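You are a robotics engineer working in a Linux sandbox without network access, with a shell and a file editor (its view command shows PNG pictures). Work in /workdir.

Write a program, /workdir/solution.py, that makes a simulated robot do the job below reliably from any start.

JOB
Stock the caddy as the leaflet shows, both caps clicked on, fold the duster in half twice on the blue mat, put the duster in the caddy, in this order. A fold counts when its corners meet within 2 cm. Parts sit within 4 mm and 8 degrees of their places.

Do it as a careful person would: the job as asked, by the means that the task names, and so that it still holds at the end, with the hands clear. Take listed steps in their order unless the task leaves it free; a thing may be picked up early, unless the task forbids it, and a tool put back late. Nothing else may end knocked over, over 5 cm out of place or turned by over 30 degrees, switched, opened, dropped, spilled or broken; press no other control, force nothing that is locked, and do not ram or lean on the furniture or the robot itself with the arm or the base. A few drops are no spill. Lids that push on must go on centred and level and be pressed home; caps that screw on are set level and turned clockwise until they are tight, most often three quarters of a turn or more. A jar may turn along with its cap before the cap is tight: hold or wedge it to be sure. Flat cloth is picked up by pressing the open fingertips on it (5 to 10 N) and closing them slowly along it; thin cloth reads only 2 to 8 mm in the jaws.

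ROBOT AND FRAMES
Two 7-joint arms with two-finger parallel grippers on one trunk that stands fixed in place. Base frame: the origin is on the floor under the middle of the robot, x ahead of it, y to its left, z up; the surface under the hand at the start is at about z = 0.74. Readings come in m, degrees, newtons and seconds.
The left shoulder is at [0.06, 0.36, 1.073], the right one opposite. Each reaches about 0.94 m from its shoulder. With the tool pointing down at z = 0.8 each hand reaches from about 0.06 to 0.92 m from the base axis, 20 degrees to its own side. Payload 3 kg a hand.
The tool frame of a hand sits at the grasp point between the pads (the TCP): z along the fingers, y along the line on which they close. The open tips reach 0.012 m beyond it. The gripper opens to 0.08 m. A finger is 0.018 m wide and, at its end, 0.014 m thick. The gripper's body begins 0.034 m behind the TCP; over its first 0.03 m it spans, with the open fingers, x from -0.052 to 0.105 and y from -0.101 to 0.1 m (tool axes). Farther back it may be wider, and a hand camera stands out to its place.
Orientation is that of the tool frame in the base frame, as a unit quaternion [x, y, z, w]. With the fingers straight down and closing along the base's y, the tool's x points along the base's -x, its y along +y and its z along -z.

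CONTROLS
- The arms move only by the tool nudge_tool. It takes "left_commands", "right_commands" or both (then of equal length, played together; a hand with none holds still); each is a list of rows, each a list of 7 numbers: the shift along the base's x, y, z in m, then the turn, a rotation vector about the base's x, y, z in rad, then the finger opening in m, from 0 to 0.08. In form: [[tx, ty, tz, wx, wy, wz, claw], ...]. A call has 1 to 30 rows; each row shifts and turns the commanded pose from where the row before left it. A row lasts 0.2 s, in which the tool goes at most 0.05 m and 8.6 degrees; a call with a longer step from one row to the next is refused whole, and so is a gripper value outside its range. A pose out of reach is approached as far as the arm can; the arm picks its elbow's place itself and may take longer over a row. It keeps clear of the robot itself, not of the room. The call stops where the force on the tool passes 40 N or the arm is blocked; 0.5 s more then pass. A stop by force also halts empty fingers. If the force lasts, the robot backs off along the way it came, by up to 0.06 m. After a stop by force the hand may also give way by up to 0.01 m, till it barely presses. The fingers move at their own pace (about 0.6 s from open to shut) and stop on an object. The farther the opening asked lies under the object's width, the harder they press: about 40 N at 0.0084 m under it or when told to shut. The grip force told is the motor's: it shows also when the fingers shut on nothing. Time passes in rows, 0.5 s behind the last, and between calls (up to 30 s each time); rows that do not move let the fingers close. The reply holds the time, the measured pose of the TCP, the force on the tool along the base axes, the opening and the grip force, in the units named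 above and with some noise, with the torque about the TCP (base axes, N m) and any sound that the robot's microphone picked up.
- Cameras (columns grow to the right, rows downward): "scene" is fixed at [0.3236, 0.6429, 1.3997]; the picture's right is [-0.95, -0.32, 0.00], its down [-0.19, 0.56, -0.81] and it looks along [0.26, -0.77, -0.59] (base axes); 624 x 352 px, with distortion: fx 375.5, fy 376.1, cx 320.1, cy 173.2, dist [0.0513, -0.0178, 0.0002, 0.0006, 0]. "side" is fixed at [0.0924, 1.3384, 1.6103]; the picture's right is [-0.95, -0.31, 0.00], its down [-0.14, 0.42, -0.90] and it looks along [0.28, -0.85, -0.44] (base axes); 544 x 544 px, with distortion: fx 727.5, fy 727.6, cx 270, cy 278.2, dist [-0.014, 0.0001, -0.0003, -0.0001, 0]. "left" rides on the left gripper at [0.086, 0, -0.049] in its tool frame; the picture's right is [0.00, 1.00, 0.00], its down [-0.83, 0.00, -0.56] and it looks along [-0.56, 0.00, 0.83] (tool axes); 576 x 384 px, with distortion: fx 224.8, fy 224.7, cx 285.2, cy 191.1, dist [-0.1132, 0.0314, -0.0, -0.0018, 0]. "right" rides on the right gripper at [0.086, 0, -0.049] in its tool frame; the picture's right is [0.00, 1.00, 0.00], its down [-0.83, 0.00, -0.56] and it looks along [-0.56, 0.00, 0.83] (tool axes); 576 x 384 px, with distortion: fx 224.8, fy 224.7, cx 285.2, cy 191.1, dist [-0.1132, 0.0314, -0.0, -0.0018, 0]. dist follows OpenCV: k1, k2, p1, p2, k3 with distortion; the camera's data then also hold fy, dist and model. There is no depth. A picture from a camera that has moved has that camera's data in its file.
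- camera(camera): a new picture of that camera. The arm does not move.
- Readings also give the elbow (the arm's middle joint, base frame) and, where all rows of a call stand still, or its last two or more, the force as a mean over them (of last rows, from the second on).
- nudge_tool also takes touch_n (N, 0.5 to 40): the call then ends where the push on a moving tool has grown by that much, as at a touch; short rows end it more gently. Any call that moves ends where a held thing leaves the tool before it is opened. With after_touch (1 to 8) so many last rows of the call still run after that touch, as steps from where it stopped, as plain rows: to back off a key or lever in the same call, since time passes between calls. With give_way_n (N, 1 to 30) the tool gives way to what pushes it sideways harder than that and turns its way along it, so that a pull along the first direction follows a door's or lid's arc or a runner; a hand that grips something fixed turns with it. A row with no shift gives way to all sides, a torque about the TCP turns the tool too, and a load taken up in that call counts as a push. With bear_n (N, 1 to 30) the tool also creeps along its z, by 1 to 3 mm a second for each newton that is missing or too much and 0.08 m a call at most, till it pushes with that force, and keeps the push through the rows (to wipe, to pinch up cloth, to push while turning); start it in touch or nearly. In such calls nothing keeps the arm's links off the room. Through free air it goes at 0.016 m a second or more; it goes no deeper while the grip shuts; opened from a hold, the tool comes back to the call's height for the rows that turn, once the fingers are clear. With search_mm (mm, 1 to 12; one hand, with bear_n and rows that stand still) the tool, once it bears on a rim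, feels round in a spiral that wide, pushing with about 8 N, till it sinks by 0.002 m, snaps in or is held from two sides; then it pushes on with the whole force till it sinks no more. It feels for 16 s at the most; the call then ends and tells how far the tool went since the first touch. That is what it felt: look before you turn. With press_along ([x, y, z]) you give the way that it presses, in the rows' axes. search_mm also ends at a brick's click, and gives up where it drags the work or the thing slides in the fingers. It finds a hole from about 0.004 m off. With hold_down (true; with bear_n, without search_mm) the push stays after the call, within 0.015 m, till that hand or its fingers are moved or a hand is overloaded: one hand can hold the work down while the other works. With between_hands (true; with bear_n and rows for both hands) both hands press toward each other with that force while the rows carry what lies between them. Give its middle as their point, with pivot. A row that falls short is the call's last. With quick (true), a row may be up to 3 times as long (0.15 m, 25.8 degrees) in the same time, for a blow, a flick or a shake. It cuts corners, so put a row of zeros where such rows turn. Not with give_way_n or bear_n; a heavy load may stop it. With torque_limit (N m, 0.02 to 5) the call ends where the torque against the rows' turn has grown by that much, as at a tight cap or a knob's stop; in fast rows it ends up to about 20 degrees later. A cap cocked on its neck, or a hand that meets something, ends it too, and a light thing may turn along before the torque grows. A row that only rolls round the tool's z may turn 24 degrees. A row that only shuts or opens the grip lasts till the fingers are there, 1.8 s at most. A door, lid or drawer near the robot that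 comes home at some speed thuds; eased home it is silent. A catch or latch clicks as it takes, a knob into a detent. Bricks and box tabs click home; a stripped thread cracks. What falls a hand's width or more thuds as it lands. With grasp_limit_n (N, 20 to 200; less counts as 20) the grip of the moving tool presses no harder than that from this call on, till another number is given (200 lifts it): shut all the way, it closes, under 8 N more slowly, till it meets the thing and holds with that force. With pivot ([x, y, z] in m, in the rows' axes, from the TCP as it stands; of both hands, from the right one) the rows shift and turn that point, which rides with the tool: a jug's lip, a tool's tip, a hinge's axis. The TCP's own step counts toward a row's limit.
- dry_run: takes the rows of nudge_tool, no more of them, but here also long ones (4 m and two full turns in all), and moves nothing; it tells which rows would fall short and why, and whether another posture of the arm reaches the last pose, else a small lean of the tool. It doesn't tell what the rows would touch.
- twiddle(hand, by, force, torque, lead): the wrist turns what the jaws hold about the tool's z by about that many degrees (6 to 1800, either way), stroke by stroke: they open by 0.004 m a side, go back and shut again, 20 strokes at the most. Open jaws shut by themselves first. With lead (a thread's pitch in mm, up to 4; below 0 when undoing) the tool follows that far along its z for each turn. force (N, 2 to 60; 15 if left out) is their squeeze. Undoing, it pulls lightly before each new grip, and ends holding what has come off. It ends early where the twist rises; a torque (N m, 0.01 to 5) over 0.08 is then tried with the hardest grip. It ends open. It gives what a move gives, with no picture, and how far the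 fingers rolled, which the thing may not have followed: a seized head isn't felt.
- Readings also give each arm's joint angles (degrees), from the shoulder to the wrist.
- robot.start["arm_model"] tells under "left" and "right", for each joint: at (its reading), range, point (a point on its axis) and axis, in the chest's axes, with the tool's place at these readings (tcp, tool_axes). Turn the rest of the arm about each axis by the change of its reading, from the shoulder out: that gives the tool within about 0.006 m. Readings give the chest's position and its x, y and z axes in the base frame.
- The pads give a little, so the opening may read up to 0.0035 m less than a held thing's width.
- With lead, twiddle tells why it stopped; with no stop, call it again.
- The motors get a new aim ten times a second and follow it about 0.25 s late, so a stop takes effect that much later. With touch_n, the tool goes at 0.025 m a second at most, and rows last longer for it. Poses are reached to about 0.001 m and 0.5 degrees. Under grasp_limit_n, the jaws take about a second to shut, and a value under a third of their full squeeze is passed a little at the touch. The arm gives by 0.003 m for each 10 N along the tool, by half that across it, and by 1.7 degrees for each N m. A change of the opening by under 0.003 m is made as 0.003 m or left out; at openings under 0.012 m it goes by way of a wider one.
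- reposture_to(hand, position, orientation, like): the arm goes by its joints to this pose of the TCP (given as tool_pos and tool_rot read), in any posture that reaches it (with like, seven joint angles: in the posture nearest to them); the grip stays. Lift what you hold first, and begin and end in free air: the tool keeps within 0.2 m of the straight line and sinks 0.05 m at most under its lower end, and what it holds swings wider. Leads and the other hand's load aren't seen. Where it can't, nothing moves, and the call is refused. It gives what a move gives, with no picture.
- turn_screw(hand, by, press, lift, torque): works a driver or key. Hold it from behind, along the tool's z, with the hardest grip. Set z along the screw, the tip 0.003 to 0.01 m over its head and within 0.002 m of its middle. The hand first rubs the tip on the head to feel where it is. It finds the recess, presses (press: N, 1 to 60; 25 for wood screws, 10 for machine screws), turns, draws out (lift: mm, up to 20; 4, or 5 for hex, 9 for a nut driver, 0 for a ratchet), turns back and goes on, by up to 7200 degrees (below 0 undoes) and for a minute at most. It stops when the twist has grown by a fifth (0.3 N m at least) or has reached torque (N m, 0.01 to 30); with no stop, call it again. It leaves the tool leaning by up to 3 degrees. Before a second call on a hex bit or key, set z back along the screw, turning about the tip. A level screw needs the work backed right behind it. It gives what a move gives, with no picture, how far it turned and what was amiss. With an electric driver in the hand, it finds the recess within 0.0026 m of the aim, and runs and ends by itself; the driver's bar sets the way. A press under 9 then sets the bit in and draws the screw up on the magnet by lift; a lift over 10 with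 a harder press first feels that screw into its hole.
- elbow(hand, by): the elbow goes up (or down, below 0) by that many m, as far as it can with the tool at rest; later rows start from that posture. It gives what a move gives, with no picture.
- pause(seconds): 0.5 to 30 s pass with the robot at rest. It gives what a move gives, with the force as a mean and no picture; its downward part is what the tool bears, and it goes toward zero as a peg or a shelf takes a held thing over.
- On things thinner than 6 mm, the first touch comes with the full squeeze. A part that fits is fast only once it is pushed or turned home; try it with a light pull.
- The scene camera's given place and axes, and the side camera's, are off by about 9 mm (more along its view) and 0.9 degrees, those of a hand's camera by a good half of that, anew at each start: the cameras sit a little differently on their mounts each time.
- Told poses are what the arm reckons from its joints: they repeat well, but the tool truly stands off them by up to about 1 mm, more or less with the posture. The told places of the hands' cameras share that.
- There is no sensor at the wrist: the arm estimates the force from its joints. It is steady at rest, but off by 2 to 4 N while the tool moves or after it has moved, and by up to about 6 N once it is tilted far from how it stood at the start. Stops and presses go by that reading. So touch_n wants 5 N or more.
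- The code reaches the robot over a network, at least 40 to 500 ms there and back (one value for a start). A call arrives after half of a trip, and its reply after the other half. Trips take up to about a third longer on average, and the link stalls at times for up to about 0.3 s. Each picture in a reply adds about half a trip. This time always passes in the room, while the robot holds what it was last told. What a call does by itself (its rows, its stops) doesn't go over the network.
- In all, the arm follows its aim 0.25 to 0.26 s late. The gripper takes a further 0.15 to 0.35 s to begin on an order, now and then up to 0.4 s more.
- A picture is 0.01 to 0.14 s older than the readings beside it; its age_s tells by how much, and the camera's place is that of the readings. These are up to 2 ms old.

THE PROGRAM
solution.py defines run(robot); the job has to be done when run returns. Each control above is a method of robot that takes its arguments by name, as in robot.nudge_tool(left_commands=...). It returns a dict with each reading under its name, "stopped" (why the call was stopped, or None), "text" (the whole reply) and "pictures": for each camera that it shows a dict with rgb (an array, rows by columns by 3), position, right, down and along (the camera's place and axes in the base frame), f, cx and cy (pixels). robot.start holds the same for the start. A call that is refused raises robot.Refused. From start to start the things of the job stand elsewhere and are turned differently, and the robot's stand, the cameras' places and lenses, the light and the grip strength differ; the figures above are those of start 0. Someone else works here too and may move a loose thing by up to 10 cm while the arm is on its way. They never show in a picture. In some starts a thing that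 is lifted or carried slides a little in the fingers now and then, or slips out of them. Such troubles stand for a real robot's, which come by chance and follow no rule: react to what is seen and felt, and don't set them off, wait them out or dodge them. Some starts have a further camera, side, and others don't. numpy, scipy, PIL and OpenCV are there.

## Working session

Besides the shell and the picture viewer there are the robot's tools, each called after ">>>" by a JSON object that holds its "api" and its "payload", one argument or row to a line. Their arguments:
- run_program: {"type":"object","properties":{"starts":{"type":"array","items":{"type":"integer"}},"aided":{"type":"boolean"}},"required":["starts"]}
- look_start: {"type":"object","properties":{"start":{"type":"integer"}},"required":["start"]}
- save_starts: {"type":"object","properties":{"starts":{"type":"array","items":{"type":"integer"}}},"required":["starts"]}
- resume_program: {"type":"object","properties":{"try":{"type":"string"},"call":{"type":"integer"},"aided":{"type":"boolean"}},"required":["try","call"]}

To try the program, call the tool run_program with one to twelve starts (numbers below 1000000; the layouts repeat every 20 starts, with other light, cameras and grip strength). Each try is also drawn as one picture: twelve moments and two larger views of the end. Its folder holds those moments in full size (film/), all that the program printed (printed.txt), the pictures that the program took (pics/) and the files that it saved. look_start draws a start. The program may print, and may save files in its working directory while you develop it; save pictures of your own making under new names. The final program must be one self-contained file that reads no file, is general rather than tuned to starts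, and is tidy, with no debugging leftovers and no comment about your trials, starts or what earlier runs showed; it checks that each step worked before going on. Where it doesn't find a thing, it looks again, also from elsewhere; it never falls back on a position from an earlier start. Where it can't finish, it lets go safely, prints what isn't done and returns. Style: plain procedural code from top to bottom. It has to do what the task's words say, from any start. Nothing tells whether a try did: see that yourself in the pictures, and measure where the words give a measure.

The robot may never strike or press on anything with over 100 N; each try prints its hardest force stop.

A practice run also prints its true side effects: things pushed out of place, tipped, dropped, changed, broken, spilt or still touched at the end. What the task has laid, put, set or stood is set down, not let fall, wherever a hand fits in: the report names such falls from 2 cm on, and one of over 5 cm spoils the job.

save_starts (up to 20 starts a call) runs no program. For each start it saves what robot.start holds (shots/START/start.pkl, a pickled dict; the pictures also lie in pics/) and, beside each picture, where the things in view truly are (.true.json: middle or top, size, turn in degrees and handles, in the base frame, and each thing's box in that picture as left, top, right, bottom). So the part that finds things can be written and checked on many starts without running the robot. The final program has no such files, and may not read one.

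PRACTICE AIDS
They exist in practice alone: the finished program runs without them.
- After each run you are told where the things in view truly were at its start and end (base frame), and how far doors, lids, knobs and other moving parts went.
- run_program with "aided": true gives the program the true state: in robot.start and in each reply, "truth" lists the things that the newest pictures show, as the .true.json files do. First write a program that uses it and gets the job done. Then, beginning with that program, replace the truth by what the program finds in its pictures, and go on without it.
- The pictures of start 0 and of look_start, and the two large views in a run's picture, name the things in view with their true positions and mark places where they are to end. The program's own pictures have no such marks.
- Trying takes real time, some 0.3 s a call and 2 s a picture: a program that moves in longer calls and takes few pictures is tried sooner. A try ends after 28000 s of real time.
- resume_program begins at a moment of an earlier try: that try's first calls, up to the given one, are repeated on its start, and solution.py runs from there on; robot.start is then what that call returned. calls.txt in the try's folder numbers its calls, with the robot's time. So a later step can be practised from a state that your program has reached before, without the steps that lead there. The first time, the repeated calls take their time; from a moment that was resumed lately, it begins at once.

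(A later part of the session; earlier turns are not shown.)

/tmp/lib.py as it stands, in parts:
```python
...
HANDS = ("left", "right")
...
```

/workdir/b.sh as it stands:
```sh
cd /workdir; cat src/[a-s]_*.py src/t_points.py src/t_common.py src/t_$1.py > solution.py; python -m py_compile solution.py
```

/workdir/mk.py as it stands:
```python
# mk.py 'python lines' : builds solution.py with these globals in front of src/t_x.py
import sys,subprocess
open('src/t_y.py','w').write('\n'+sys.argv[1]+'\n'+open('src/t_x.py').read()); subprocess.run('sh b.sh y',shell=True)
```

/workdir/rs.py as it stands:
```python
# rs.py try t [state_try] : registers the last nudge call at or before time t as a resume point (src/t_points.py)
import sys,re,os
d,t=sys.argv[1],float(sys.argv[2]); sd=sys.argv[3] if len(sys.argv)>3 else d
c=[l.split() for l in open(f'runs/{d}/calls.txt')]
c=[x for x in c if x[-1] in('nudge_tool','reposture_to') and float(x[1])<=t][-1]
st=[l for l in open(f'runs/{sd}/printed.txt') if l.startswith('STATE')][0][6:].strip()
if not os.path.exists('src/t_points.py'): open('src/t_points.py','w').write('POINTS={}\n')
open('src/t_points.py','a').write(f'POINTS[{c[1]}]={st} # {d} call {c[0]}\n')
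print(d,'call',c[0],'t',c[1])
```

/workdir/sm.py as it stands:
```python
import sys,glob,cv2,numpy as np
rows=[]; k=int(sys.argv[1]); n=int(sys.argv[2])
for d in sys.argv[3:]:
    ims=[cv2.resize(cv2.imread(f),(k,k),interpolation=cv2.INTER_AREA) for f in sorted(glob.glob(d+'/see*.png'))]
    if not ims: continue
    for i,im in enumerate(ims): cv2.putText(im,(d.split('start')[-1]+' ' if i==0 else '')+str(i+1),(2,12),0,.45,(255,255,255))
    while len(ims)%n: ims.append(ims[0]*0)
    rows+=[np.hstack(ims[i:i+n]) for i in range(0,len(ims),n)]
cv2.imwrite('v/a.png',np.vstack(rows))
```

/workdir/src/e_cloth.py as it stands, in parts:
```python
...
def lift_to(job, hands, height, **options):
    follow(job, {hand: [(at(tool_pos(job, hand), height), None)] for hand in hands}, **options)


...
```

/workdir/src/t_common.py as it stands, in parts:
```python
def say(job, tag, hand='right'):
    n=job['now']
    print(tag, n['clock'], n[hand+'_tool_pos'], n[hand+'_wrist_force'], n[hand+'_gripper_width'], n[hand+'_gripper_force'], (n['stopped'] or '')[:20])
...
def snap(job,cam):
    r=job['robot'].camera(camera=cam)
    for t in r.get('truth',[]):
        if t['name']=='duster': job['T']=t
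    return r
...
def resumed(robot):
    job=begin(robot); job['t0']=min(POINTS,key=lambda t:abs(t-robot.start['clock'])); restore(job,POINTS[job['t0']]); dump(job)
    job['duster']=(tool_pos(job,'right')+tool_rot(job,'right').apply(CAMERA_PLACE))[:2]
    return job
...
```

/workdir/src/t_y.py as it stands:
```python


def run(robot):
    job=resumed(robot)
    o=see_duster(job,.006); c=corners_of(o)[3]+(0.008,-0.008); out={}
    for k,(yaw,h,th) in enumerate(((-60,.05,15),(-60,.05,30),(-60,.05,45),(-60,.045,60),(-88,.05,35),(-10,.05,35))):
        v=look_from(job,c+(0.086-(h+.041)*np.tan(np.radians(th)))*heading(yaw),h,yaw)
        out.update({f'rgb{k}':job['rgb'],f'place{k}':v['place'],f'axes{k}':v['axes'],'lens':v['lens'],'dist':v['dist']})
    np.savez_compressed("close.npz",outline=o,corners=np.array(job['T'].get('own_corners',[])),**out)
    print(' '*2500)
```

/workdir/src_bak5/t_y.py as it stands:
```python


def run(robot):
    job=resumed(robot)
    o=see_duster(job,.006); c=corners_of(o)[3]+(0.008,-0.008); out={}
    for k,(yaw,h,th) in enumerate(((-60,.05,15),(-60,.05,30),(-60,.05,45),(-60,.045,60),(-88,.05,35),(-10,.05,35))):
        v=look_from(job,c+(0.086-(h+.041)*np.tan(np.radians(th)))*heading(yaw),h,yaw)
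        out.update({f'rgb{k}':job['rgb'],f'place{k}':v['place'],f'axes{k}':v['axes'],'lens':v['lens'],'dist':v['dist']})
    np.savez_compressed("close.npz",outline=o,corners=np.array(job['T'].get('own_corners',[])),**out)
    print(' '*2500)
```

```bash
cd /workdir; python fs.py 062 | cut -c1-110; grep -h "FAILED" runs/062*/printed.txt
```

```text
062_0
  F1 #6 0.013 z0 [ 1  1 11  1] L[30 13  0] R[-4 17 13]
  F1 #10 0.003 z0 [1 1 6 1] L[-1  0  2] R[0 5 6]
  FOLD2 #11 w0.002 [0 0 1] [1 -17 4] [-113 -120 -1] sides[132 242 217 163] xy 165 3d 165
  F1 #16 0.004 z0 [ 5 16  1  7] L[ 6 -2 14] R[-1  2  4]
  FOLD2 #17 w0.0023 [-5 -9 7] [2 -16 5] [3 -16 12] sides[141 143 142 128] xy 17 3d 21
  TIDY  #18 w0.0023 [-6 -7 4] [1 -12 4] [-5 -6 11] sides[140 143 137 128] xy 12 3d 13
  TRAY  #19 w0.0018 [-3 -5 5] [3 -7 5] [-3 -5 12] sides[142 145 139 130] xy 8 3d 13
  F1 #25 0.008 z0 [10 10 15  5] L[21  6 16] R[ 2 18 14]
  FOLD2 #26 w0.0022 [16 6 11] [59 -52 2] [4 -13 12] sides[146 138 134 149] xy 79 3d 79
  TIDY  #27 w0.0022 [15 6 3] [60 -52 2] [-3 -16 5] sides[140 136 139 147] xy 79 3d 79
  TRAY  #28 w0.0064 [12 0 9] [55 -69 2] [-13 -41 0] sides[138 136 154 157] xy 88 3d 88
062_129
  F1 #5 0.011 z0 [ 1  1 15  9] L[27 12  3] R[-7 11  4]
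  FOLD2 #6 w0.0027 [26 9 1] [7 12 4] [10 11 10] sides[144 139 151 145] xy 28 3d 28
  TIDY  #7 w0.0027 [27 10 0] [6 14 1] [3 15 4] sides[138 141 154 139] xy 28 3d 28
  TRAY  #8 w0.004 [27 10 1] [10 5 4] [11 7 8] sides[141 132 151 146] xy 28 3d 28
  F1 #14 0.014 z0 [10  5  4  4] L[26 13 -1] R[-8 13  5]
  F1 #18 0.003 z0 [6 7 1 1] L[-1  0  2] R[-1  4  3]
  FOLD2 #19 w0.0025 [-1 0 4] [18 -26 1] [8 -8 6] sides[135 134 139 138] xy 32 3d 32
  TIDY  #20 w0.0025 [0 0 2] [14 -27 2] [-8 -4 4] sides[137 138 141 135] xy 32 3d 32
  TRAY  #21 w0.002 [1 0 5] [17 -29 3] [-4 -27 0] sides[138 135 142 159] xy 34 3d 34
  F1 #28 0.01 z0 [ 5 13 12  1] L[30  3 14] R[-1 13  8]
  FOLD2 #29 w0.003 [22 1 13] [31 -3 4] [10 -22 4] sides[147 134 138 134] xy 31 3d 31
  TIDY  #30 w0.003 [17 3 8] [8 -4 9] [-7 -14 3] sides[134 140 144 136] xy 29 3d 30
  TRAY  #31 w0.0035 [17 -3 12] [12 -4 16] [-6 -25 0] sides[138 134 146 145] xy 33 3d 35
062_19
  F1 #6 0.003 z0 [ 1  1 11  1] L[-2  0  1] R[-3  3  8]
  FOLD2 #7 w0.0027 [-3 -5 -1] [52 4 0] [31 -6 1] sides[135 132 139 142] xy 56 3d 56
  TIDY  #8 w0.0027 [-3 -4 1] [37 7 1] [11 -3 3] sides[134 138 138 137] xy 42 3d 42
  TRAY  #9 w0.0077 [-3 -4 0] [36 5 2] [15 -8 3] sides[134 137 137 139] xy 41 3d 41
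  F1 #16 0.003 z0 [14 12  8  1] L[  2 -11  14] R[-4 -1  3]
  FOLD2 #17 w0.0022 [-7 -10 9] [0 -14 31] [-102 -122 0] sides[157 214 195 181] xy 159 3d 159
  F1 #23 0.017 z0 [8 1 1 4] L[29 15 -5] R[-7 18  1]
062_21
062_22
062_24
  F1 #6 0.005 z0 [ 2 12  1  1] L[ 4  5 14] R[-15   6   0]
  FOLD2 #7 w0.0023 [0 5 8] [1 -3 9] [13 -10 5] sides[138 139 138 141] xy 20 3d 20
  TIDY  #8 w0.0023 [-1 5 7] [0 -3 8] [9 -7 6] sides[136 139 138 141] xy 16 3d 16
  TRAY  #9 w0.0038 [1 5 9] [2 -17 8] [3 -31 9] sides[133 150 142 158] xy 36 3d 36
  F1 #16 0.005 z0 [ 3  2 14 14] L[-3  6  3] R[-4 15 14]
  FOLD2 #17 w0.0049 [-3 4 1] [0 9 1] [10 10 20] sides[141 140 135 140] xy 14 3d 24
  TIDY  #18 w0.0049 [-2 5 1] [-2 14 0] [3 17 15] sides[139 139 137 141] xy 17 3d 23
  TRAY  #19 w0.0101 [-2 5 0] [0 6 2] [-6 -11 17] sides[131 141 149 151] xy 18 3d 24
  F1 #25 0.01 z0 [ 5 15 12  1] L[ 1 10  9] R[-12  13   4]
  FOLD2 #26 w0.0029 [0 6 11] [16 7 3] [22 0 12] sides[141 133 133 145] xy 23 3d 25
  TIDY  #27 w0.0029 [-6 7 4] [0 12 3] [19 6 6] sides[140 135 134 144] xy 25 3d 25
  TRAY  #28 w0.002 [-5 6 5] [1 9 5] [-2 -23 5] sides[138 135 138 161] xy 32 3d 32
062_27
  F1 #5 0.005 z0 [ 3 14  4  1] L[ 9  1 16] R[-2  5  5]
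  FOLD2 #6 w0.0031 [-8 -4 4] [-6 9 3] [0 -6 9] sides[140 130 137 149] xy 16 3d 17
  TIDY  #7 w0.0031 [-8 -4 3] [-8 10 3] [-5 -3 7] sides[139 131 139 151] xy 14 3d 14
  TRAY  #8 w0.0046 [-6 -3 4] [-8 4 6] [-10 -12 7] sides[136 134 144 146] xy 16 3d 17
062_3
  F1 #4 0.004 z0 [16  3  6  1] L[-7 -6  9] R[-2  5  3]
  FOLD2 #5 w0.0027 [-10 -5 5] [-3 -16 28] [-105 -113 -1] sides[153 213 192 176] xy 155 3d 155
  F1 #10 0.011 z0 [ 2  3  1 10] L[31 17 -6] R[-9 17  0]
  FOLD2 #11 w0.0027 [32 8 0] [10 5 2] [13 1 12] sides[149 140 148 144] xy 33 3d 33
  TIDY  #12 w0.0027 [31 8 0] [9 7 0] [1 5 9] sides[144 141 154 139] xy 32 3d 32
  TRAY  #13 w0.003 [31 11 0] [11 8 -1] [-1 0 8] sides[143 137 154 148] xy 34 3d 35
  F1 #24 0.003 z0 [ 7  4  3 10] L[-4  0  2] R[-2  1  4]
  FOLD2 #25 w0.0049 [-4 -2 1] [29 -10 2] [3 -11 31] sides[138 142 134 134] xy 34 3d 39
  TIDY  #26 w0.0049 [-5 -2 2] [23 -9 2] [-10 -6 21] sides[134 141 145 136] xy 34 3d 39
  TRAY  #27 w0.0027 [-3 -1 1] [24 -9 1] [-9 -25 18] sides[134 135 148 144] xy 36 3d 40
062_30
  F1 #8 0.013 z0 [8 3 1 3] L[29 14  3] R[-9 15  0]
  F1 #14 0.016 z0 [12 13  1  3] L[31 15 14] R[-5 21  0]
  F1 #19 0.003 z0 [12 12  1  1] L[ 0  0 13] R[-8  5  0]
  FOLD2 #20 w0.0031 [-2 -1 9] [47 -10 5] [15 3 21] sides[134 142 137 138] xy 49 3d 50
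  TIDY  #21 w0.0031 [-3 -1 2] [40 -8 4] [-2 10 4] sides[138 136 138 142] xy 46 3d 46
  TRAY  #22 w0.0031 [-3 -1 4] [40 -19 4] [-3 -8 12] sides[138 139 140 135] xy 47 3d 47
062_33
  F1 #5 0.004 z0 [ 2  2 15  3] L[11  3  4] R[11  7 14]
  FOLD2 #6 w0.0025 [6 3 3] [22 14 0] [17 -5 33] sides[134 140 136 151] xy 26 3d 38
  TIDY  #7 w0.0025 [6 4 3] [27 17 0] [1 2 13] sides[138 137 135 151] xy 32 3d 33
  TRAY  #8 w0.0068 [7 5 4] [24 6 3] [-4 -9 9] sides[134 137 143 145] xy 31 3d 32
  F1 #21 0.014 z0 [ 1 16  1  2] L[38 -1 14] R[-6 12 -2]
062_46
  F1 #7 0.008 z0 [ 6 16  9  1] L[13  0 20] R[ 3 -3  9]
  FOLD2 #8 w0.0022 [-3 -3 11] [1 6 9] [-37 -135 0] sides[151 156 151 204] xy 146 3d 147
  F1 #13 0.004 z0 [10  5  7  1] L[-3  5  8] R[ 0  7 -1]
  FOLD2 #14 w0.0022 [-3 2 4] [44 9 0] [0 6 0] sides[141 148 139 146] xy 47 3d 47
  TIDY  #15 w0.0022 [-3 3 1] [39 14 0] [-10 18 0] sides[138 148 150 148] xy 50 3d 50
  TRAY  #16 w0.0086 [-2 3 1] [17 31 0] [-11 13 0] sides[136 145 152 162] xy 36 3d 36
  F1 #31 0.012 z0 [3 1 5 6] L[26 10 -6] R[-7 11  7]
  FOLD2 #32 w0.0025 [24 9 -6] [5 7 -1] [15 -9 16] sides[144 135 152 147] xy 26 3d 30
  TIDY  #33 w0.0025 [24 10 -4] [6 8 -3] [10 -4 8] sides[136 133 152 146] xy 26 3d 26
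  TRAY  #34 w0.0032 [25 3 -3] [8 -1 -1] [9 -14 11] sides[139 136 151 142] xy 25 3d 27
062_48
  F1 #5 0.008 z0 [1 2 3 4] L[10  7  2] R[-3 10  6]
  FOLD2 #6 w0.0031 [4 2 1] [14 26 0] [4 11 6] sides[142 144 133 146] xy 30 3d 30
  TIDY  #7 w0.0031 [4 3 1] [3 29 0] [-2 21 4] sides[138 141 138 150] xy 29 3d 29
  TRAY  #8 w0.0018 [5 2 2] [5 22 22] [-8 5 8] sides[137 147 147 160] xy 23 3d 32
  F1 #14 0.014 z0 [ 4 10  5 11] L[37  6 10] R[-3 11  9]
  F1 #20 0.007 z0 [1 7 1 1] L[11  7  6] R[-3 11 -2]
  FOLD2 #21 w0.0026 [8 4 6] [24 9 6] [21 4 31] sides[138 144 135 130] xy 25 3d 38
  TIDY  #22 w0.0026 [7 5 0] [2 2 2] [-5 15 -1] sides[136 145 143 138] xy 16 3d 16
  TRAY  #23 w0.0042 [7 4 1] [3 1 4] [-1 4 4] sides[136 142 139 138] xy 8 3d 9
FAILED the spray cap does not go into its place
FAILED the duster does not lie flat
FAILED the duster does not lie flat
```

```bash
cd /workdir && cat f1.py; grep -h "spots = {hand: corners.mean" runs/0[3-6]*/solution.py | sort | uniq -c; grep -A12 "^SEE 4 " runs/062_start129/printed.txt | cut -c1-200
```

```text
import sys,glob,re,numpy as np
b=lambda v:np.degrees(np.arctan2(v[1],v[0])); R=[]
for pre in sys.argv[1:]:
  for d in sorted(glob.glob('runs/'+pre+'*')):
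    S=[]
    for l in open(d+'/printed.txt'):
        if l.startswith('SEE'):
            C=np.array([list(map(int,m.split())) for m in re.findall(r'\((-?\d+ -?\d+ -?\d+)\)',l)],float)
            if not len(C): continue
            Q=np.array(re.findall(r'-?\d+',l.split('Q')[1])[:8],float).reshape(4,2); S.append((C,Q,l.split()[1],float(l.split()[3])))
    for (C0,Q0,_,o0),(C,Q,n,o) in zip(S,S[1:]):
        sd=np.linalg.norm(np.roll(Q,-1,0)-Q,axis=1)
        if o0>.92 and .45<o<.58 and sd[1]>260:
            near=np.argsort(C0[:,0])[:2]; far=np.argsort(C0[:,0])[2:]
            BR,BL=near[np.argsort(C0[near,1])]; AR,AL=far[np.argsort(C0[far,1])]
            ac,al=Q0[2:].sum(0)-Q0[:2].sum(0),Q0[1:3].sum(0)-Q0[::3].sum(0)
            L,Rr=C[BL]-C[AL],C[BR]-C[AR]; u=(Q[2]-Q[1])/sd[1]; m=(Q[1]+Q[2])/2
            A=((C[AL]+C[AR])[:2]/2-m)@u; B=((C[BL]+C[BR])[:2]/2-m)@u
            print(d[5:].replace('start',''),n,'BR idx',BR,BL,'rot %.1f shear %.1f'%(b(ac)-90,b(al)+90-b(ac)),'s %.1f A %.1f B %.1f'%((L[1]+Rr[1])/2,A,B),'x',int(L[0]),int(Rr[0]),'sides',sd.round().astype(int))
     36     spots = {hand: corners.mean(axis=0) + side * half * heading(way) + 0.004 * heading(way + 90) for hand, side in sides.items()}
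SEE 4 333.9 0.98 0.755 (788 90 1) (511 104 1) (502 -167 15) (766 -180 9) Q [[499 -169] [768 -182] [784 90] [511 100]] [270. 273. 273. 270.] []
  spread? [-3. -3. -2. -3.] [1. 3. 4. 3.] 0.99
  took 360.0 7 {'l': 0.0022, 'r': 0.0025} [7, 8]
SEE 5 383.0 0.52 0.756 (532 100 1) (559 112 4) (546 -161 16) (553 -172 12) Q [[545 -175] [673 -167] [676 104] [529 109]] [129. 271. 147. 285.] [29, 13]
FOLD1 0.011
  took 400.7 13 {'r': 0.0027} [8]
SEE 6 411.9 0.27 0.765 (532 95 1) (558 105 2) (538 107 5) (542 106 11) Q [[538 -39] [681 -26] [685 113] [534 106]] [143. 139. 152. 145.] [27, 13, 20, 14, 16, 4]
FOLD2 0.015
GAP 1 6.5 xy 28 3d 28
SEE 7 434.5 0.27 0.765 (531 96 1) (557 107 1) (536 110 2) (533 111 5) Q [[535 -30] [673 -24] [683 117] [529 109]] [139. 141. 155. 139.] [28, 14, 21, 15, 24, 3]
TIDY 0.018
GAP 2 0.0 xy 28 3d 28
  took 456.7 13 {'r': 0.004} [5]
```

```bash
cd /workdir
grep -v "^ *$" runs/062_start21/printed.txt | sed -n '8,60p' | cut -c1-170; echo; grep -v "^ *$" runs/062_start22/printed.txt | sed -n '/STOCKED/,$p' | cut -c1-230 | head -24
```

```text
hover screen spray [36.  0.] [ 0.7519 -0.2001  0.74  ] 0.75
  grip [ 0.752  -0.2006  0.8042] 0.0312
  held 0.93 0.93 [ 0.  -0.   0.1] [ 0.2  0.  -0. ]
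  over 34.0 [ 0.6649 -0.385  -0.3045]
  touch 0.0  [ 1.4 -0.3  0. ]
  seated screen spray [0.7 0.5 0. ] 0.95
hover spray cap [ 52. -30.] [ 0.6894 -0.203   0.74  ] 0.87
  grip [ 0.6894 -0.2032  0.757 ] 0.024
STOP 80.7 stopped in row 5 (right hand): the held thing left the tool; the commanded pose  
  seated spray cap [0.6 0.9 0. ] 0.47
  search spray cap [0.5818 0.0627 0.74  ] 0.03
  search spray cap [ 0.6788 -0.2583  0.74  ] 0.29
  search spray cap [ 0.6783 -0.2589  0.74  ] 0.58
  moved? spray cap [ 0.679  -0.2585  0.74  ] 0.72
hover spray cap [ 24. -15.] [ 0.679  -0.2585  0.74  ] 0.75
STOP 111.2 stopped in row 10 (right hand): the force on the tool passed its limit at 43 N ( [([0.682, -0.258, 0.7734], [0.3369, -0.2971, 1.2341], [14.0, 45.9, -4.0, 93.8,
  moved? spray cap [ 0.6787 -0.259   0.74  ] 0.94
hover spray cap [-66.   0.] [ 0.6787 -0.259   0.74  ] 0.94
  grip [ 0.6788 -0.2593  0.757 ] 0.0246
  held 0.7 1.0 [-0.7 -0.2 -0.4] [2.5 0.  0.1]
  over -64.0 [ 0.665  -0.385  -0.2688]
  touch 0.0221  [ 1.1 -0.4 22.1]
NOTE 152.5 {'the right tool went since the first touch': [-0.0001, -0.0001, -0.0001]}
  searched 0.0218  [ 2.  -1.2 21.8]
  held 1.0 1.0 [ 0.1 -0.  -0.1] [0. 0. 0.]
  over -64.0 [ 0.665  -0.385  -0.2688]
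  touch 0.022  [ 0.7 -0.1 22. ]
NOTE 179.8 {'the right tool went since the first touch': [0.0005, 0.0003, -0.0002]}
  searched 0.022  [ 0.8  0.1 22. ]
  held 1.0 1.0 [ 0.   0.  -0.1] [0. 0. 0.]
  over -64.0 [ 0.665  -0.385  -0.2688]
  touch 0.022  [ 1.5 -0.2 22. ]
NOTE 207.3 {'the right tool went since the first touch': [0.0006, -0.0001, 0.0]}
  searched 0.0219  [ 2.1 -0.4 21.9]
  held 1.0 1.0 [-0.  0.  0.] [ 0. -0.  0.]
  over -64.0 [ 0.665  -0.385  -0.2688]
  touch 0.0221  [ 0.7 -0.3 22.1]
NOTE 234.6 {'the right tool went since the first touch': [0.0005, -0.0001, -0.0002]}
  searched 0.0221  [ 1.1 -0.1 22.1]
FAILED the spray cap does not go into its place

STOCKED 168.1
SEE 1 183.0 0.18 0.813 (609 4 1) (631 -64 1) (585 -53 1) (716 47 1) Q [[600 -1] [615 -154] [735 82] [641 81]] [154. 265.  94.  91.] [71, 61, 47]
  spread? [  5. -27.   1. -26.] [ 2. 94. 29.  1.] 0.18
 pairs [0.13, 0.09, 0.09] 0.1 False
 grip {'left': ([0.693, 0.05], [-116.0, 20.0, 0.0]), 'right': ([0.653, -0.035], [64.0, 20.0, 0.0])}
  took 207.0 7 {'l': 0.0027, 'r': 0.0027} [10, 8]
  stretched 0.137 [0.0027, 0.0027]
SEE 2 239.0 0.7 0.767 (783 121 1) (697 -80 1) (575 -88 1) (598 81 4) Q [[530 -62] [758 -102] [792 139] [560 155]] [231. 243. 233. 220.] []
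  spread? [-10.  -8.  -4.  -8.] [11. 31. 13. 27.] 0.7
SEE 3 281.3 0.73 0.767 (790 138 1) (700 -87 1) (573 -89 8) (598 80 4) Q [[525 -68] [757 -113] [789 135] [562 155]] [237. 250. 227. 226.] []
  spread? [-11.  -7.  -5.  -9.] [12. 29.  3. 26.] 0.73
 pairs [0.34, 0.31, 0.13] 0.29 True
 grip {'left': ([0.787, 0.118], [-97.0, 10.0, 0.0]), 'right': ([0.766, -0.048], [83.0, 0.0, 0.0])}
  took 304.6 13 {'l': 0.0004, 'r': 0.0019} [8, 8]
  took 314.3 13 {'l': 0.0023} [6]
STOP 315.8 stopped in row 3 (right hand): the force on the tool passed its limit at 46 N (t [([0.7616, 0.1153, 0.8058], [0.3721, 0.3449, 1.1671], [-5.5, 60.7, 32.8, 73.3, -22.3, 54.1, -71.3]), ([0.7348, -0.0337, 0.7786], [0.3349, 
  stretched 0.148 [0.0023, 0.0015]
STOP 317.9 stopped in row 3 (right hand): the force on the tool passed its limit at 52 N (t [([0.7689, 0.1069, 0.8264], [0.368, 0.3429, 1.179], [-5.2, 58.5, 32.7, 74.6, -22.4, 51.6, -69.8]), ([0.7421, -0.0313, 0.7837], [0.3329, -0
STOP 319.8 stopped in row 3 (right hand): the force on the tool passed its limit at 47 N (t [([0.7744, 0.1002, 0.8397], [0.3811, 0.405, 1.1119], [-21.5, 77.1, 67.1, 71.3, -61.6, 64.8, -55.0]), ([0.7447, -0.0306, 0.7831], [0.334, -
SEE 4 338.1 0.63 0.772 (819 120 1) (770 -68 1) (567 -90 1) (634 79 12) Q [[529 -77] [760 -101] [785 112] [608 143]] [232. 214. 179. 234.] []
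  spread? [ -6.  -7. -10. -20.] [ 17.   8. -12.  20.] 0.63
 pairs [0.26, 0.2, 0.18] 0.19 False
 grip {'left': ([0.78, 0.099], [-99.0, 0.0, 0.0]), 'right': ([0.753, -0.069], [81.0, 10.0, 0.0])}
STOP 358.3 stopped in row 6 (left hand): the held thing left the tool; the commanded pose i 
```

```bash
cd /workdir && grep -v "^ *$" runs/062_start22/printed.txt | sed -n '/SEE 4 /,$p' | grep -E "^ grip|^STOP.*limit|stretched" | sed -E 's/stopped in row ([0-9]+) \((.)[a-z]* hand\): the force on the tool passed its limit at/r\1 \2/' | cut -c1-125 | head -60; python sm.py 200 8 runs/062_start22
```

```text
 grip {'left': ([0.78, 0.099], [-99.0, 0.0, 0.0]), 'right': ([0.753, -0.069], [81.0, 10.0, 0.0])}
STOP 363.1 r4 r 46 N (t [([0.7754, 0.0904, 0.8405], [0.3741, 0.3259, 1.1559], [-3.4, 63.7, 39.7, 64.7, -38.8, 63.9, -63.0]), 
  stretched 0.144 [0.0019, 0.0023]
STOP 365.4 r3 r 55 N (t [([0.78, 0.0808, 0.8594], [0.371, 0.3282, 1.1681], [-3.8, 61.5, 39.9, 67.0, -37.9, 60.3, -62.1]), ([0
STOP 367.6 r3 r 51 N (t [([0.7851, 0.0718, 0.8662], [0.385, 0.3759, 1.0942], [-17.3, 83.4, 79.0, 65.5, -80.3, 76.0, -51.3]), 
 grip {'left': ([0.588, -0.082], [-183.0, -30.0, 0.0]), 'right': ([0.702, -0.088], [177.0, 20.0, 0.0])}
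STOP 411.2 r8 r 49 N (t [([0.5893, -0.0611, 0.9397], [0.2521, 0.269, 1.3209], [15.2, 27.1, 27.0, 110.1, -60.0, 35.4, -97.4]),
  stretched 0.101 [0.0023, 0.0023]
STOP 415.0 r7 r 45 N (t [([0.7071, -0.0035, 0.9855], [0.283, 0.2901, 1.302], [8.2, 32.1, 26.8, 96.6, -51.9, 38.1, -114.8]), (
STOP 416.3 r4 r 44 N (t [([0.7541, 0.0194, 0.9882], [0.303, 0.2949, 1.281], [6.5, 36.9, 26.4, 88.8, -49.8, 39.4, -121.5]), ([
 grip {'left': ([0.736, 0.052], [-114.0, 20.0, 0.0]), 'right': ([0.697, -0.036], [66.0, 20.0, 0.0])}
  stretched 0.092 [0.0023, 0.0004]
STOP 481.7 r7 l 46 N (th [([0.7838, 0.0476, 0.9349], [0.3459, 0.3152, 1.2249], [2.0, 48.8, 25.0, 74.9, 7.2, 47.0, -93.8]), ([
STOP 483.0 r4 l 41 N (th [([0.8194, 0.0512, 0.9542], [0.351, 0.3112, 1.2121], [3.0, 51.2, 24.0, 69.3, 7.5, 43.9, -90.0]), ([0
 grip {'left': ([0.771, 0.075], [-67.0, 0.0, 0.0])}
 grip {'right': ([0.702, 0.02], [-9.0, 0.0, 0.0])}
STOP 567.9 r11 r 46 N ( [([0.7015, 0.011, 0.9851], [0.2801, -0.211, 1.263], [37.4, 40.0, -10.7, 73.2, 8.0, 67.0, 35.4])]
STOP 570.1 r4 r 49 N (t [([0.7465, 0.0079, 0.9899], [0.293, -0.2142, 1.248], [35.2, 43.1, -10.5, 69.2, 8.6, 60.1, 35.3])]
STOP 571.8 r3 r 46 N (t [([0.7704, 0.0079, 0.9874], [0.3009, -0.2149, 1.2391], [34.0, 44.9, -10.0, 68.0, 9.2, 54.5, 34.6])]
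 grip {'left': ([0.717, 0.131], [-105.0, 0.0, 0.0]), 'right': ([0.684, 0.004], [75.0, 20.0, 0.0])}
  stretched 0.167 [0.0019, 0.0]
STOP 610.5 r9 l 45 N (th [([0.8447, 0.0909, 1.0005], [0.339, 0.3042, 1.233], [5.9, 46.8, 19.2, 68.8, -16.8, 43.2, -65.5]), ([
 grip {'left': ([0.771, 0.142], [-171.0, 10.0, 0.0]), 'right': ([0.59, 0.113], [34.0, 20.0, 0.0])}
NOTE 640.6 {'left hand out of reach, approached as far as the arm can': 'row 15 (row 15: the arm is stretched; short by 0.011
STOP 655.7 r9 r 49 N (t [([0.7702, 0.1414, 0.9813], [0.342, 0.352, 1.237], [-8.9, 47.9, 38.7, 69.5, -24.1, 71.9, -143.7]), ([
  stretched 0.155 [0.0019, 0.0019]
STOP 665.4 r13 r 41 N ( [([0.856, 0.1003, 1.0304], [0.3428, 0.321, 1.2311], [0.5, 47.8, 26.3, 65.4, -17.2, 45.7, -75.9]), ([0
 grip {'left': ([0.778, 0.108], [-111.0, 20.0, 0.0]), 'right': ([0.592, 0.11], [24.0, 20.0, 0.0])}
STOP 723.7 r6 l 51 N (th [([0.7631, 0.0854, 0.8623], [0.3731, 0.3501, 1.165], [-7.8, 62.1, 39.9, 66.6, -14.6, 62.9, -89.5]), 
  stretched 0.159 [0.0019, 0.0023]
STOP 726.7 r6 l 46 N (th [([0.7747, 0.0743, 0.8735], [0.3691, 0.351, 1.179], [-7.9, 59.3, 38.5, 71.1, -9.7, 54.1, -72.8]), ([
 grip {'left': ([0.798, 0.108], [-88.0, 10.0, 0.0]), 'right': ([0.718, -0.086], [67.0, 0.0, 0.0])}
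STOP 769.3 r4 r 52 N (t [([0.7892, 0.0963, 0.8295], [0.3681, 0.302, 1.1652], [5.8, 59.7, 19.2, 65.3, -7.8, 54.3, -68.5]), ([0
  stretched 0.181 [0.0019, 0.0023]
STOP 771.5 r3 r 48 N (t [([0.7921, 0.0826, 0.8476], [0.362, 0.299, 1.1799], [6.4, 57.0, 19.1, 68.3, -7.6, 50.6, -64.8]), ([0.
STOP 772.6 r3 r 53 N (t [([0.7936, 0.0778, 0.8584], [0.3611, 0.296, 1.184], [7.1, 56.2, 18.6, 68.3, -7.3, 49.9, -62.1]), ([0.
 grip {'left': ([0.794, 0.111], [-112.0, 0.0, 0.0]), 'right': ([0.71, -0.093], [68.0, 0.0, 0.0])}
  stretched 0.241 [0.0, 0.0]
 grip {'left': ([0.585, -0.062], [-22.0, 20.0, 0.0]), 'right': ([0.702, -0.109], [158.0, 20.0, 0.0])}
STOP 872.7 r5 r 50 N (t [([0.5921, -0.0418, 0.8684], [0.288, 0.2779, 1.2921], [10.9, 34.3, 26.6, 110.8, -50.5, 26.6, 53.3]), 
  stretched 0.114 [0.0019, 0.0015]
STOP 880.4 r8 r 46 N (t [([0.7501, 0.0383, 0.9818], [0.3221, 0.361, 1.268], [-13.1, 42.2, 44.9, 93.3, -39.9, 32.6, -19.4]), (
 grip {'left': ([0.793, 0.119], [-171.0, 0.0, 0.0]), 'right': ([0.563, 0.083], [9.0, 20.0, 0.0])}
 grip {'left': ([0.787, 0.087], [-104.0, 20.0, 0.0]), 'right': ([0.594, 0.067], [6.0, 20.0, 0.0])}
STOP 975.6 r11 r 55 N ( [([0.7817, 0.0825, 1.009], [0.3381, 0.3191, 1.24], [1.5, 45.7, 24.0, 66.0, 4.0, 65.7, -88.7]), ([0.60
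  stretched 0.152 [0.0023, 0.0011]
STOP 982.8 r15 l 41 N (t [([0.8602, 0.0827, 1.0164], [0.3321, 0.273, 1.2307], [16.8, 46.4, 2.7, 66.5, 3.2, 39.2, -11.2]), ([0
```

View /workdir/v/a.png

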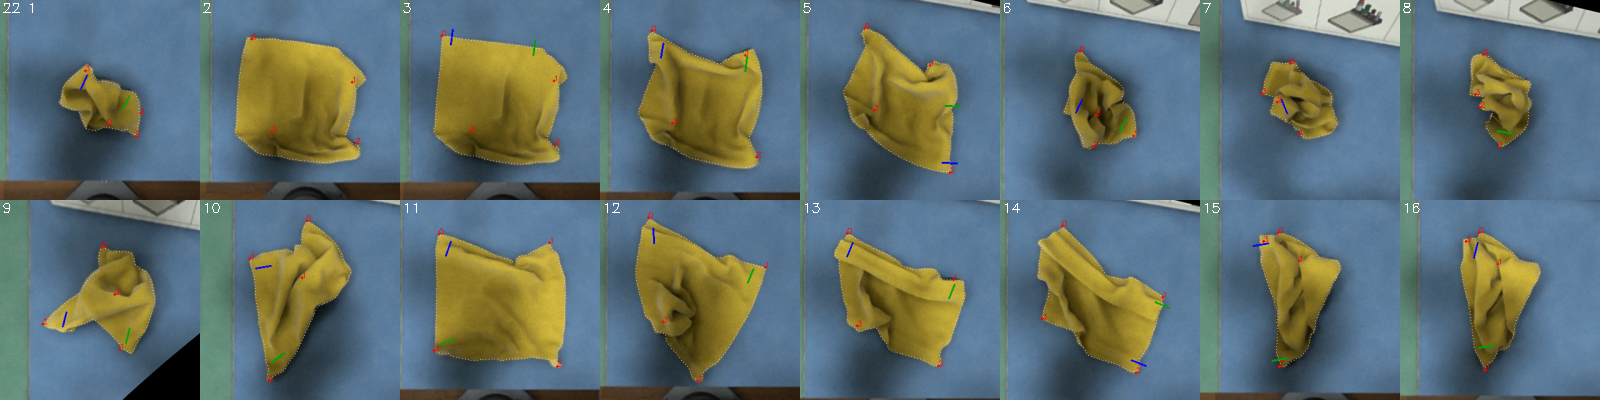

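```bash
cd /workdir && ls runs/062_start22/film | tr '\n' ' '; grep -E "^STOP (315|317|363|567|769|771)" runs/062_start22/printed.txt | cut -c1-20,85-330; grep STATE runs/062_start22/printed.txt; awk '$2>312 && $2<321' runs/062_start22/calls.txt
```

```text
00_0s.png 01_49s.png 02_84s.png 03_107s.png 04_159s.png 05_226s.png 06_313s.png 07_441s.png 08_616s.png 09_724s.png 10_849s.png 11_1000s.png STOP 315.8 stopped i46 N (t [([0.7616, 0.1153, 0.8058], [0.3721, 0.3449, 1.1671], [-5.5, 60.7, 32.8, 73.3, -22.3, 54.1, -71.3]), ([0.7348, -0.0337, 0.7786], [0.3349, -0.2042, 1.1541], [32.2, 61.3, -10.4, 66.4, 13.3, 56.1, -64.1])]
STOP 317.9 stopped i52 N (t [([0.7689, 0.1069, 0.8264], [0.368, 0.3429, 1.179], [-5.2, 58.5, 32.7, 74.6, -22.4, 51.6, -69.8]), ([0.7421, -0.0313, 0.7837], [0.3329, -0.2052, 1.162], [32.1, 59.7, -9.5, 69.1, 12.2, 51.1, -65.4])]
STOP 363.1 stopped i46 N (t [([0.7754, 0.0904, 0.8405], [0.3741, 0.3259, 1.1559], [-3.4, 63.7, 39.7, 64.7, -38.8, 63.9, -63.0]), ([0.7431, -0.0562, 0.815], [0.3331, -0.234, 1.2001], [26.0, 52.5, -4.8, 78.0, 18.8, 46.8, -71.0])]
STOP 567.9 stopped i 46 N ( [([0.7015, 0.011, 0.9851], [0.2801, -0.211, 1.263], [37.4, 40.0, -10.7, 73.2, 8.0, 67.0, 35.4])]
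STOP 769.3 stopped i52 N (t [([0.7892, 0.0963, 0.8295], [0.3681, 0.302, 1.1652], [5.8, 59.7, 19.2, 65.3, -7.8, 54.3, -68.5]), ([0.7134, -0.0716, 0.831], [0.3141, -0.229, 1.231], [29.3, 46.5, -7.0, 85.6, 7.6, 48.2, -48.3])]
STOP 771.5 stopped i48 N (t [([0.7921, 0.0826, 0.8476], [0.362, 0.299, 1.1799], [6.4, 57.0, 19.1, 68.3, -7.6, 50.6, -64.8]), ([0.7351, -0.0646, 0.8456], [0.3159, -0.23, 1.2289], [28.7, 46.9, -6.2, 83.3, 5.0, 46.0, -52.0])]
STATE {'mat': [0.4988, -0.5176, 0.0], 'leaflet': [0.9088, -0.0546, -9.0], 'caddy': [0.72453, -0.4277, -40.24348], 'mount': [-2.5575, -4.8701, 0.2202, 0.205, -0.3498, -0.5032]}
149 312.9 s nudge_tool
150 314.3 s nudge_tool
151 315.8 s nudge_tool
152 316.9 s nudge_tool
153 317.9 s nudge_tool
154 319.8 s nudge_tool
```

View /workdir/runs/062_start22/film.png

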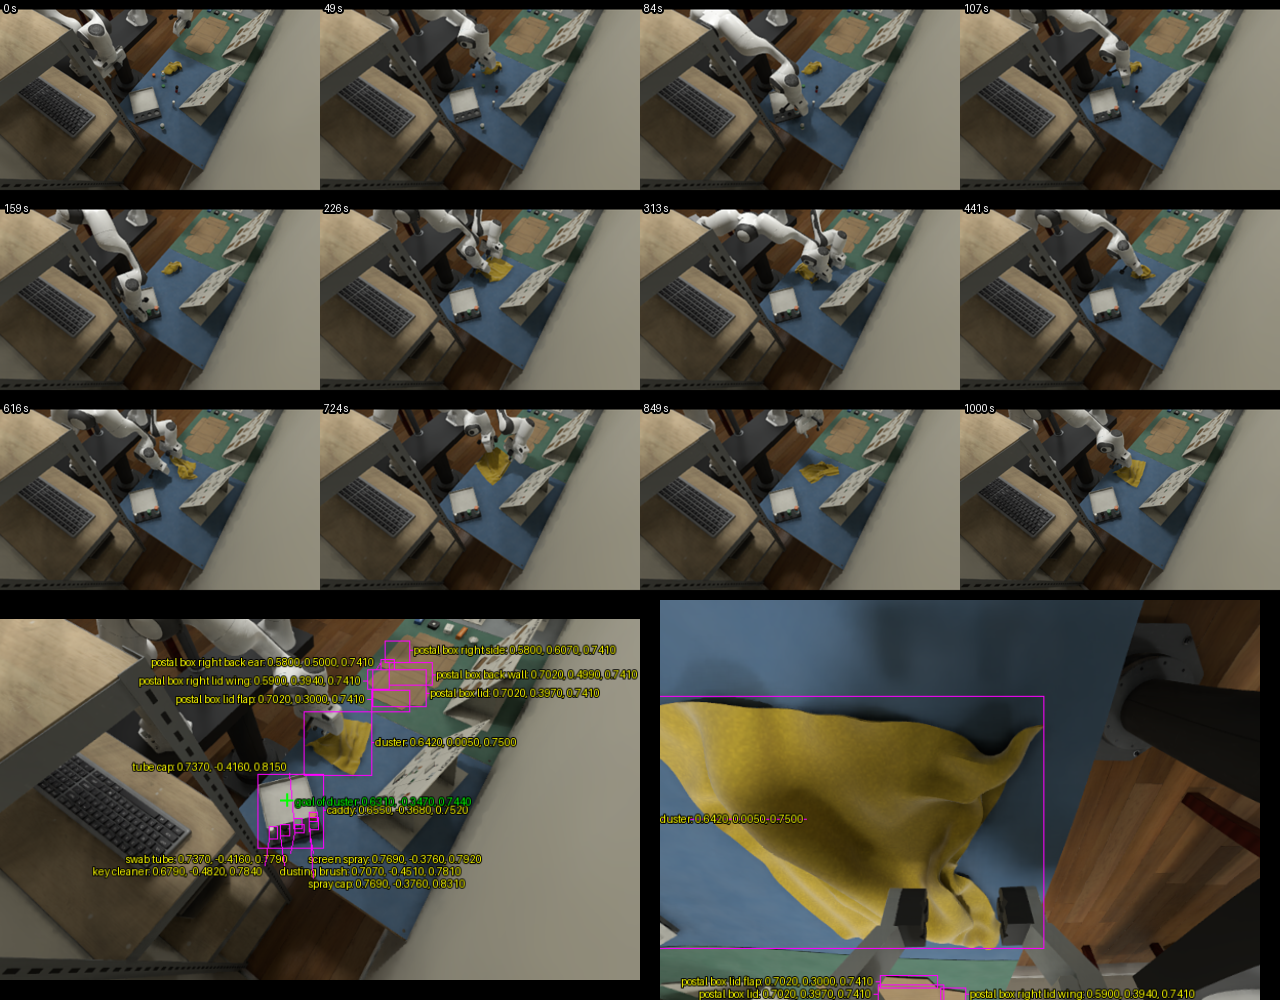

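```bash
cd /workdir && python rs.py 062_start22 314.4 && cat > src/t_x.py <<'E'
def run(robot):
    job=resumed(robot)
    for k in range(2):
        for h in HANDS: say(job,h,h)
        lift_to(job,HANDS,.06+.04*k,step=.005,rest=2); snap(job,'scene')
    for h in HANDS: say(job,h,h)
    lift_to(job,HANDS,.2,step=.03); print(job['now']['text'][:900]); snap(job,'scene')
    lift_to(job,HANDS,.33,step=.03); print(job['now']['stopped'])
    print(' '*1500)
E
python mk.py ""
```

```text
062_start22 call 150 t 314.3
```

>>> {"api": "resume_program", "payload": {
  "try": "062_start22",
  "call": 150,
  "aided": true
}}

```text
start 22: the program ran to its end; ended at 320 s after 7 calls; force stops 3, the hardest at 56 N; side effects: ck cloth is still touched; picture: runs/063_start22/film.png
truly, at the start (base frame, m): screen spray middle [0.645, -0.112, 0.788], turned -2.0 degrees; swab tube middle [0.859, -0.442, 0.775], turned -165.0 degrees; dusting brush middle [0.79, -0.149, 0.777], turned -145.0 degrees; key cleaner middle [0.836, -0.268, 0.78], turned -106.0 degrees; spray cap middle [0.564, -0.124, 0.753], turned -67.0 degrees; tube cap middle [0.682, -0.165, 0.748], turned -146.0 degrees; duster middle [0.65, 0.013, 0.765], its own corners [[0.609, 0.004, 0.741], [0.631, -0.064, 0.741], [0.585, -0.053, 0.741], [0.716, 0.047, 0.741]], 18% lying open; blue mat top [0.847, -0.157, 0.74], turned -90.0 degrees; caddy top [0.631, -0.347, 0.744], turned -130.0 degrees; postal box lid flap middle [0.702, 0.3, 0.741], turned to 0.0 degrees (shut 90.0, open 0.0); caddy middle [0.655, -0.368, 0.752], turned -130.0 degrees; postal box right lid wing middle [0.59, 0.394, 0.741], turned to 0.0 degrees (shut 90.0, open 0.0); keyboard middle [0.39, -0.708, 1.044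], turned -180.0 degrees; postal box lid middle [0.702, 0.397, 0.741], turned to 0.0 degrees (shut 90.0, open 0.0); postal box left lid wing middle [0.814, 0.394, 0.741], turned to 0.0 degrees (shut 90.0, open 0.0); postal box right back ear middle [0.58, 0.5, 0.741], turned to 0.0 degrees (shut 90.0, open 0.0)
truly, at the end (base frame, m): screen spray middle [0.769, -0.376, 0.792], turned -11.0 degrees; swab tube middle [0.737, -0.416, 0.779], turned -126.0 degrees; dusting brush middle [0.707, -0.451, 0.781], turned -155.0 degrees; key cleaner middle [0.679, -0.482, 0.784], turned 124.0 degrees; spray cap middle [0.769, -0.376, 0.831], turned -62.0 degrees; tube cap middle [0.737, -0.416, 0.815], turned -146.0 degrees; duster middle [0.649, 0.019, 0.754], its own corners [[0.761, 0.121, 0.808], [0.736, -0.06, 0.741], [0.574, -0.09, 0.744], [0.607, 0.082, 0.749]], 63% lying open; blue mat top [0.847, -0.157, 0.74], turned -90.0 degrees; caddy top [0.631, -0.347, 0.744], turned -130.0 degrees; postal box lid flap middle [0.702, 0.3, 0.741], turned to 0.0 degrees (shut 90.0, open 0.0); caddy leaflet middle [1.004, -0.067, 0.873], turned -100.0 degrees; postal box left lid wing middle [0.814, 0.394, 0.741], turned to 0.0 degrees (shut 90.0, open 0.0); postal box lid middle [0.702, 0.397, 0.741], turned to 0.0 degrees (shut 90.0, open 0.0); postal box right lid wing middle [0.59, 0.394, 0.741], turned to 0.0 degrees (shut 90.0, open 0.0); caddy middle [0.655, -0.368, 0.752], turned -130.0 degrees; postal box back wall middle [0.702, 0.499, 0.741], turned to -0.0 degrees (shut 90.0, open 0.0)
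truly, parts that move: postal box lid flap turns from 90 (shut) to 0 (open) degrees: 0 at the start, 0 to 0 on the way, 0 at the end; postal box right lid wing turns from 90 (shut) to 0 (open) degrees: 0 at the start, 0 to 0 on the way, 0 at the end; postal box lid turns from 90 (shut) to 0 (open) degrees: 0 at the start, 0 to 0 on the way, 0 at the end; postal box left lid wing turns from 90 (shut) to 0 (open) degrees: 0 at the start, 0 to 0 on the way, 0 at the end; postal box right back ear turns from 90 (shut) to 0 (open) degrees: 0 at the start, 0 to 0 on the way, 0 at the end; tool box lid turns from 0 (shut) to 105 (open) degrees: -0 at the start, -0 to -0 on the way, -0 at the end; postal box right side turns from 90 (shut) to 0 (open) degrees: 0 at the start, 0 to 0 on the way, 0 at the end; postal box back wall turns from 90 (shut) to 0 (open) degrees: -0 at the start, -0 to -0 on the way, -0 at the end
[-0.663, 0.748, 0.024, -0.016]
right_wrist_force: [0.3, -1.1, 3.9]
right_ft_torque: [0.23, 0.24, -0.5]
right_gripper_width: 0.0015
right_gripper_force: 39.3
right_joint angles: [31.6, 59.7, -9.1, 67.6, 12.2, 56.2, -63.4]
right_elbow: [0.3341, -0.2071, 1.1619]
left joints allow a turn about the tool's z of: [150.0, 0.0]
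right joints allow a turn about the tool's z of: [0.0, -160.0]
the right forearm leant on something, up to 9 N
chest position: [-0.001, 0.0001, 1.0729]
chest axes: [[1.0, 0.0, 0.0011], [0.0, 1.0, -0.000
STOP 320.4 stopped in row 1 (left hand): the arm was blocked (forearm on the other arm); th [([0.7597, 0.1107, 0.8183], [0.363, 0.318, 1.186], [2.3, 56.0, 21.5, 74.1, -8.7, 53.5, -77.5]), ([0.732, -0.0321, 0.7875], [0.3338, -0.2061, 1.163], [31.7, 59.5, -9.0, 68.0, 12.0, 55.9, -63.3])]
NOTE 320.4 {'the left forearm leant on something, up to 13 N': ''}
stopped in row 1 (left hand): the arm was blocked (forearm on the other arm); the commanded pose is now the measured one
```

```bash
cd /workdir && grep -v "^ *$" runs/063*/printed.txt | cut -c1-420
```

```text
STATE {'mat': [0.4988, -0.5176, 0.0], 'leaflet': [0.9088, -0.0546, -9.0], 'caddy': [0.72453, -0.4277, -40.24348], 'mount': [-2.5575, -4.8701, 0.2202, 0.205, -0.3498, -0.5032]}
left 314.3 [0.7613, 0.1204, 0.7719] [-1.3, 0.6, 1.6] 0.0023 38.8 
right 314.3 [0.7416, -0.042, 0.764] [1.0, 0.3, -0.6] 0.0019 39.3 
STOP 316.5 stopped in row 9 (right hand): the force on the tool passed its limit at 42 N (t [([0.7611, 0.1175, 0.7946], [0.3679, 0.3171, 1.1741], [2.6, 58.2, 20.6, 73.4, -9.4, 52.1, -77.5]), ([0.736, -0.036, 0.7768], [0.3358, -0.205, 1.153], [31.9, 61.4, -10.2, 66.4, 13.1, 56.0, -64.1])]
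left 316.5 [0.7611, 0.1175, 0.7946] [-1.0, -0.9, -0.4] 0.0023 39.0 stopped in row 9 (ri
right 316.5 [0.736, -0.036, 0.7768] [3.8, 2.9, -7.7] 0.0015 39.4 stopped in row 9 (ri
STOP 318.1 stopped in row 5 (right hand): the force on the tool passed its limit at 45 N (t [([0.7598, 0.1156, 0.8053], [0.3659, 0.318, 1.1802], [2.3, 57.1, 21.0, 73.9, -9.0, 52.9, -77.5]), ([0.7341, -0.0336, 0.7779], [0.335, -0.2052, 1.1549], [31.9, 61.0, -9.8, 66.7, 13.0, 56.1, -63.8])]
NOTE 318.1 {'the left forearm leant on something, up to 20 N': ''}
left 318.1 [0.7598, 0.1156, 0.8053] [-2.4, -2.9, -2.5] 0.0023 39.0 stopped in row 5 (ri
right 318.1 [0.7341, -0.0336, 0.7779] [6.4, 4.5, -7.4] 0.0015 39.2 stopped in row 5 (ri
STOP 319.1 stopped in row 2 (right hand): the force on the tool passed its limit at 56 N (t [([0.7581, 0.1147, 0.8152], [0.3641, 0.32, 1.184], [1.9, 56.4, 21.6, 74.0, -8.4, 53.8, -77.9]), ([0.7319, -0.032, 0.7885], [0.3341, -0.2071, 1.1619], [31.6, 59.7, -9.1, 67.6, 12.2, 56.2, -63.4])]
NOTE 319.1 {'the right forearm leant on something, up to 9 N': ''}
clock: 319.1
left_tool_pos: [0.7581, 0.1147, 0.8152]
left_tool_rot: [0.749, 0.655, -0.088, 0.042]
left_wrist_force: [-3.7, -2.5, -1.5]
left_ft_torque: [-0.37, -0.41, 0.14]
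left_gripper_width: 0.0023
left_gripper_force: 38.8
left_joint angles: [1.9, 56.4, 21.6, 74.0, -8.4, 53.8, -77.9]
left_elbow: [0.3641, 0.32, 1.184]
right_tool_pos: [0.7319, -0.032, 0.7885]
right_tool_rot: [-0.663, 0.748, 0.024, -0.016]
right_wrist_force: [0.3, -1.1, 3.9]
right_ft_torque: [0.23, 0.24, -0.5]
right_gripper_width: 0.0015
right_gripper_force: 39.3
right_joint angles: [31.6, 59.7, -9.1, 67.6, 12.2, 56.2, -63.4]
right_elbow: [0.3341, -0.2071, 1.1619]
left joints allow a turn about the tool's z of: [150.0, 0.0]
right joints allow a turn about the tool's z of: [0.0, -160.0]
the right forearm leant on something, up to 9 N
chest position: [-0.001, 0.0001, 1.0729]
chest axes: [[1.0, 0.0, 0.0011], [0.0, 1.0, -0.000
STOP 320.4 stopped in row 1 (left hand): the arm was blocked (forearm on the other arm); th [([0.7597, 0.1107, 0.8183], [0.363, 0.318, 1.186], [2.3, 56.0, 21.5, 74.1, -8.7, 53.5, -77.5]), ([0.732, -0.0321, 0.7875], [0.3338, -0.2061, 1.163], [31.7, 59.5, -9.0, 68.0, 12.0, 55.9, -63.3])]
NOTE 320.4 {'the left forearm leant on something, up to 13 N': ''}
stopped in row 1 (left hand): the arm was blocked (forearm on the other arm); the commanded pose is now the measured one
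```

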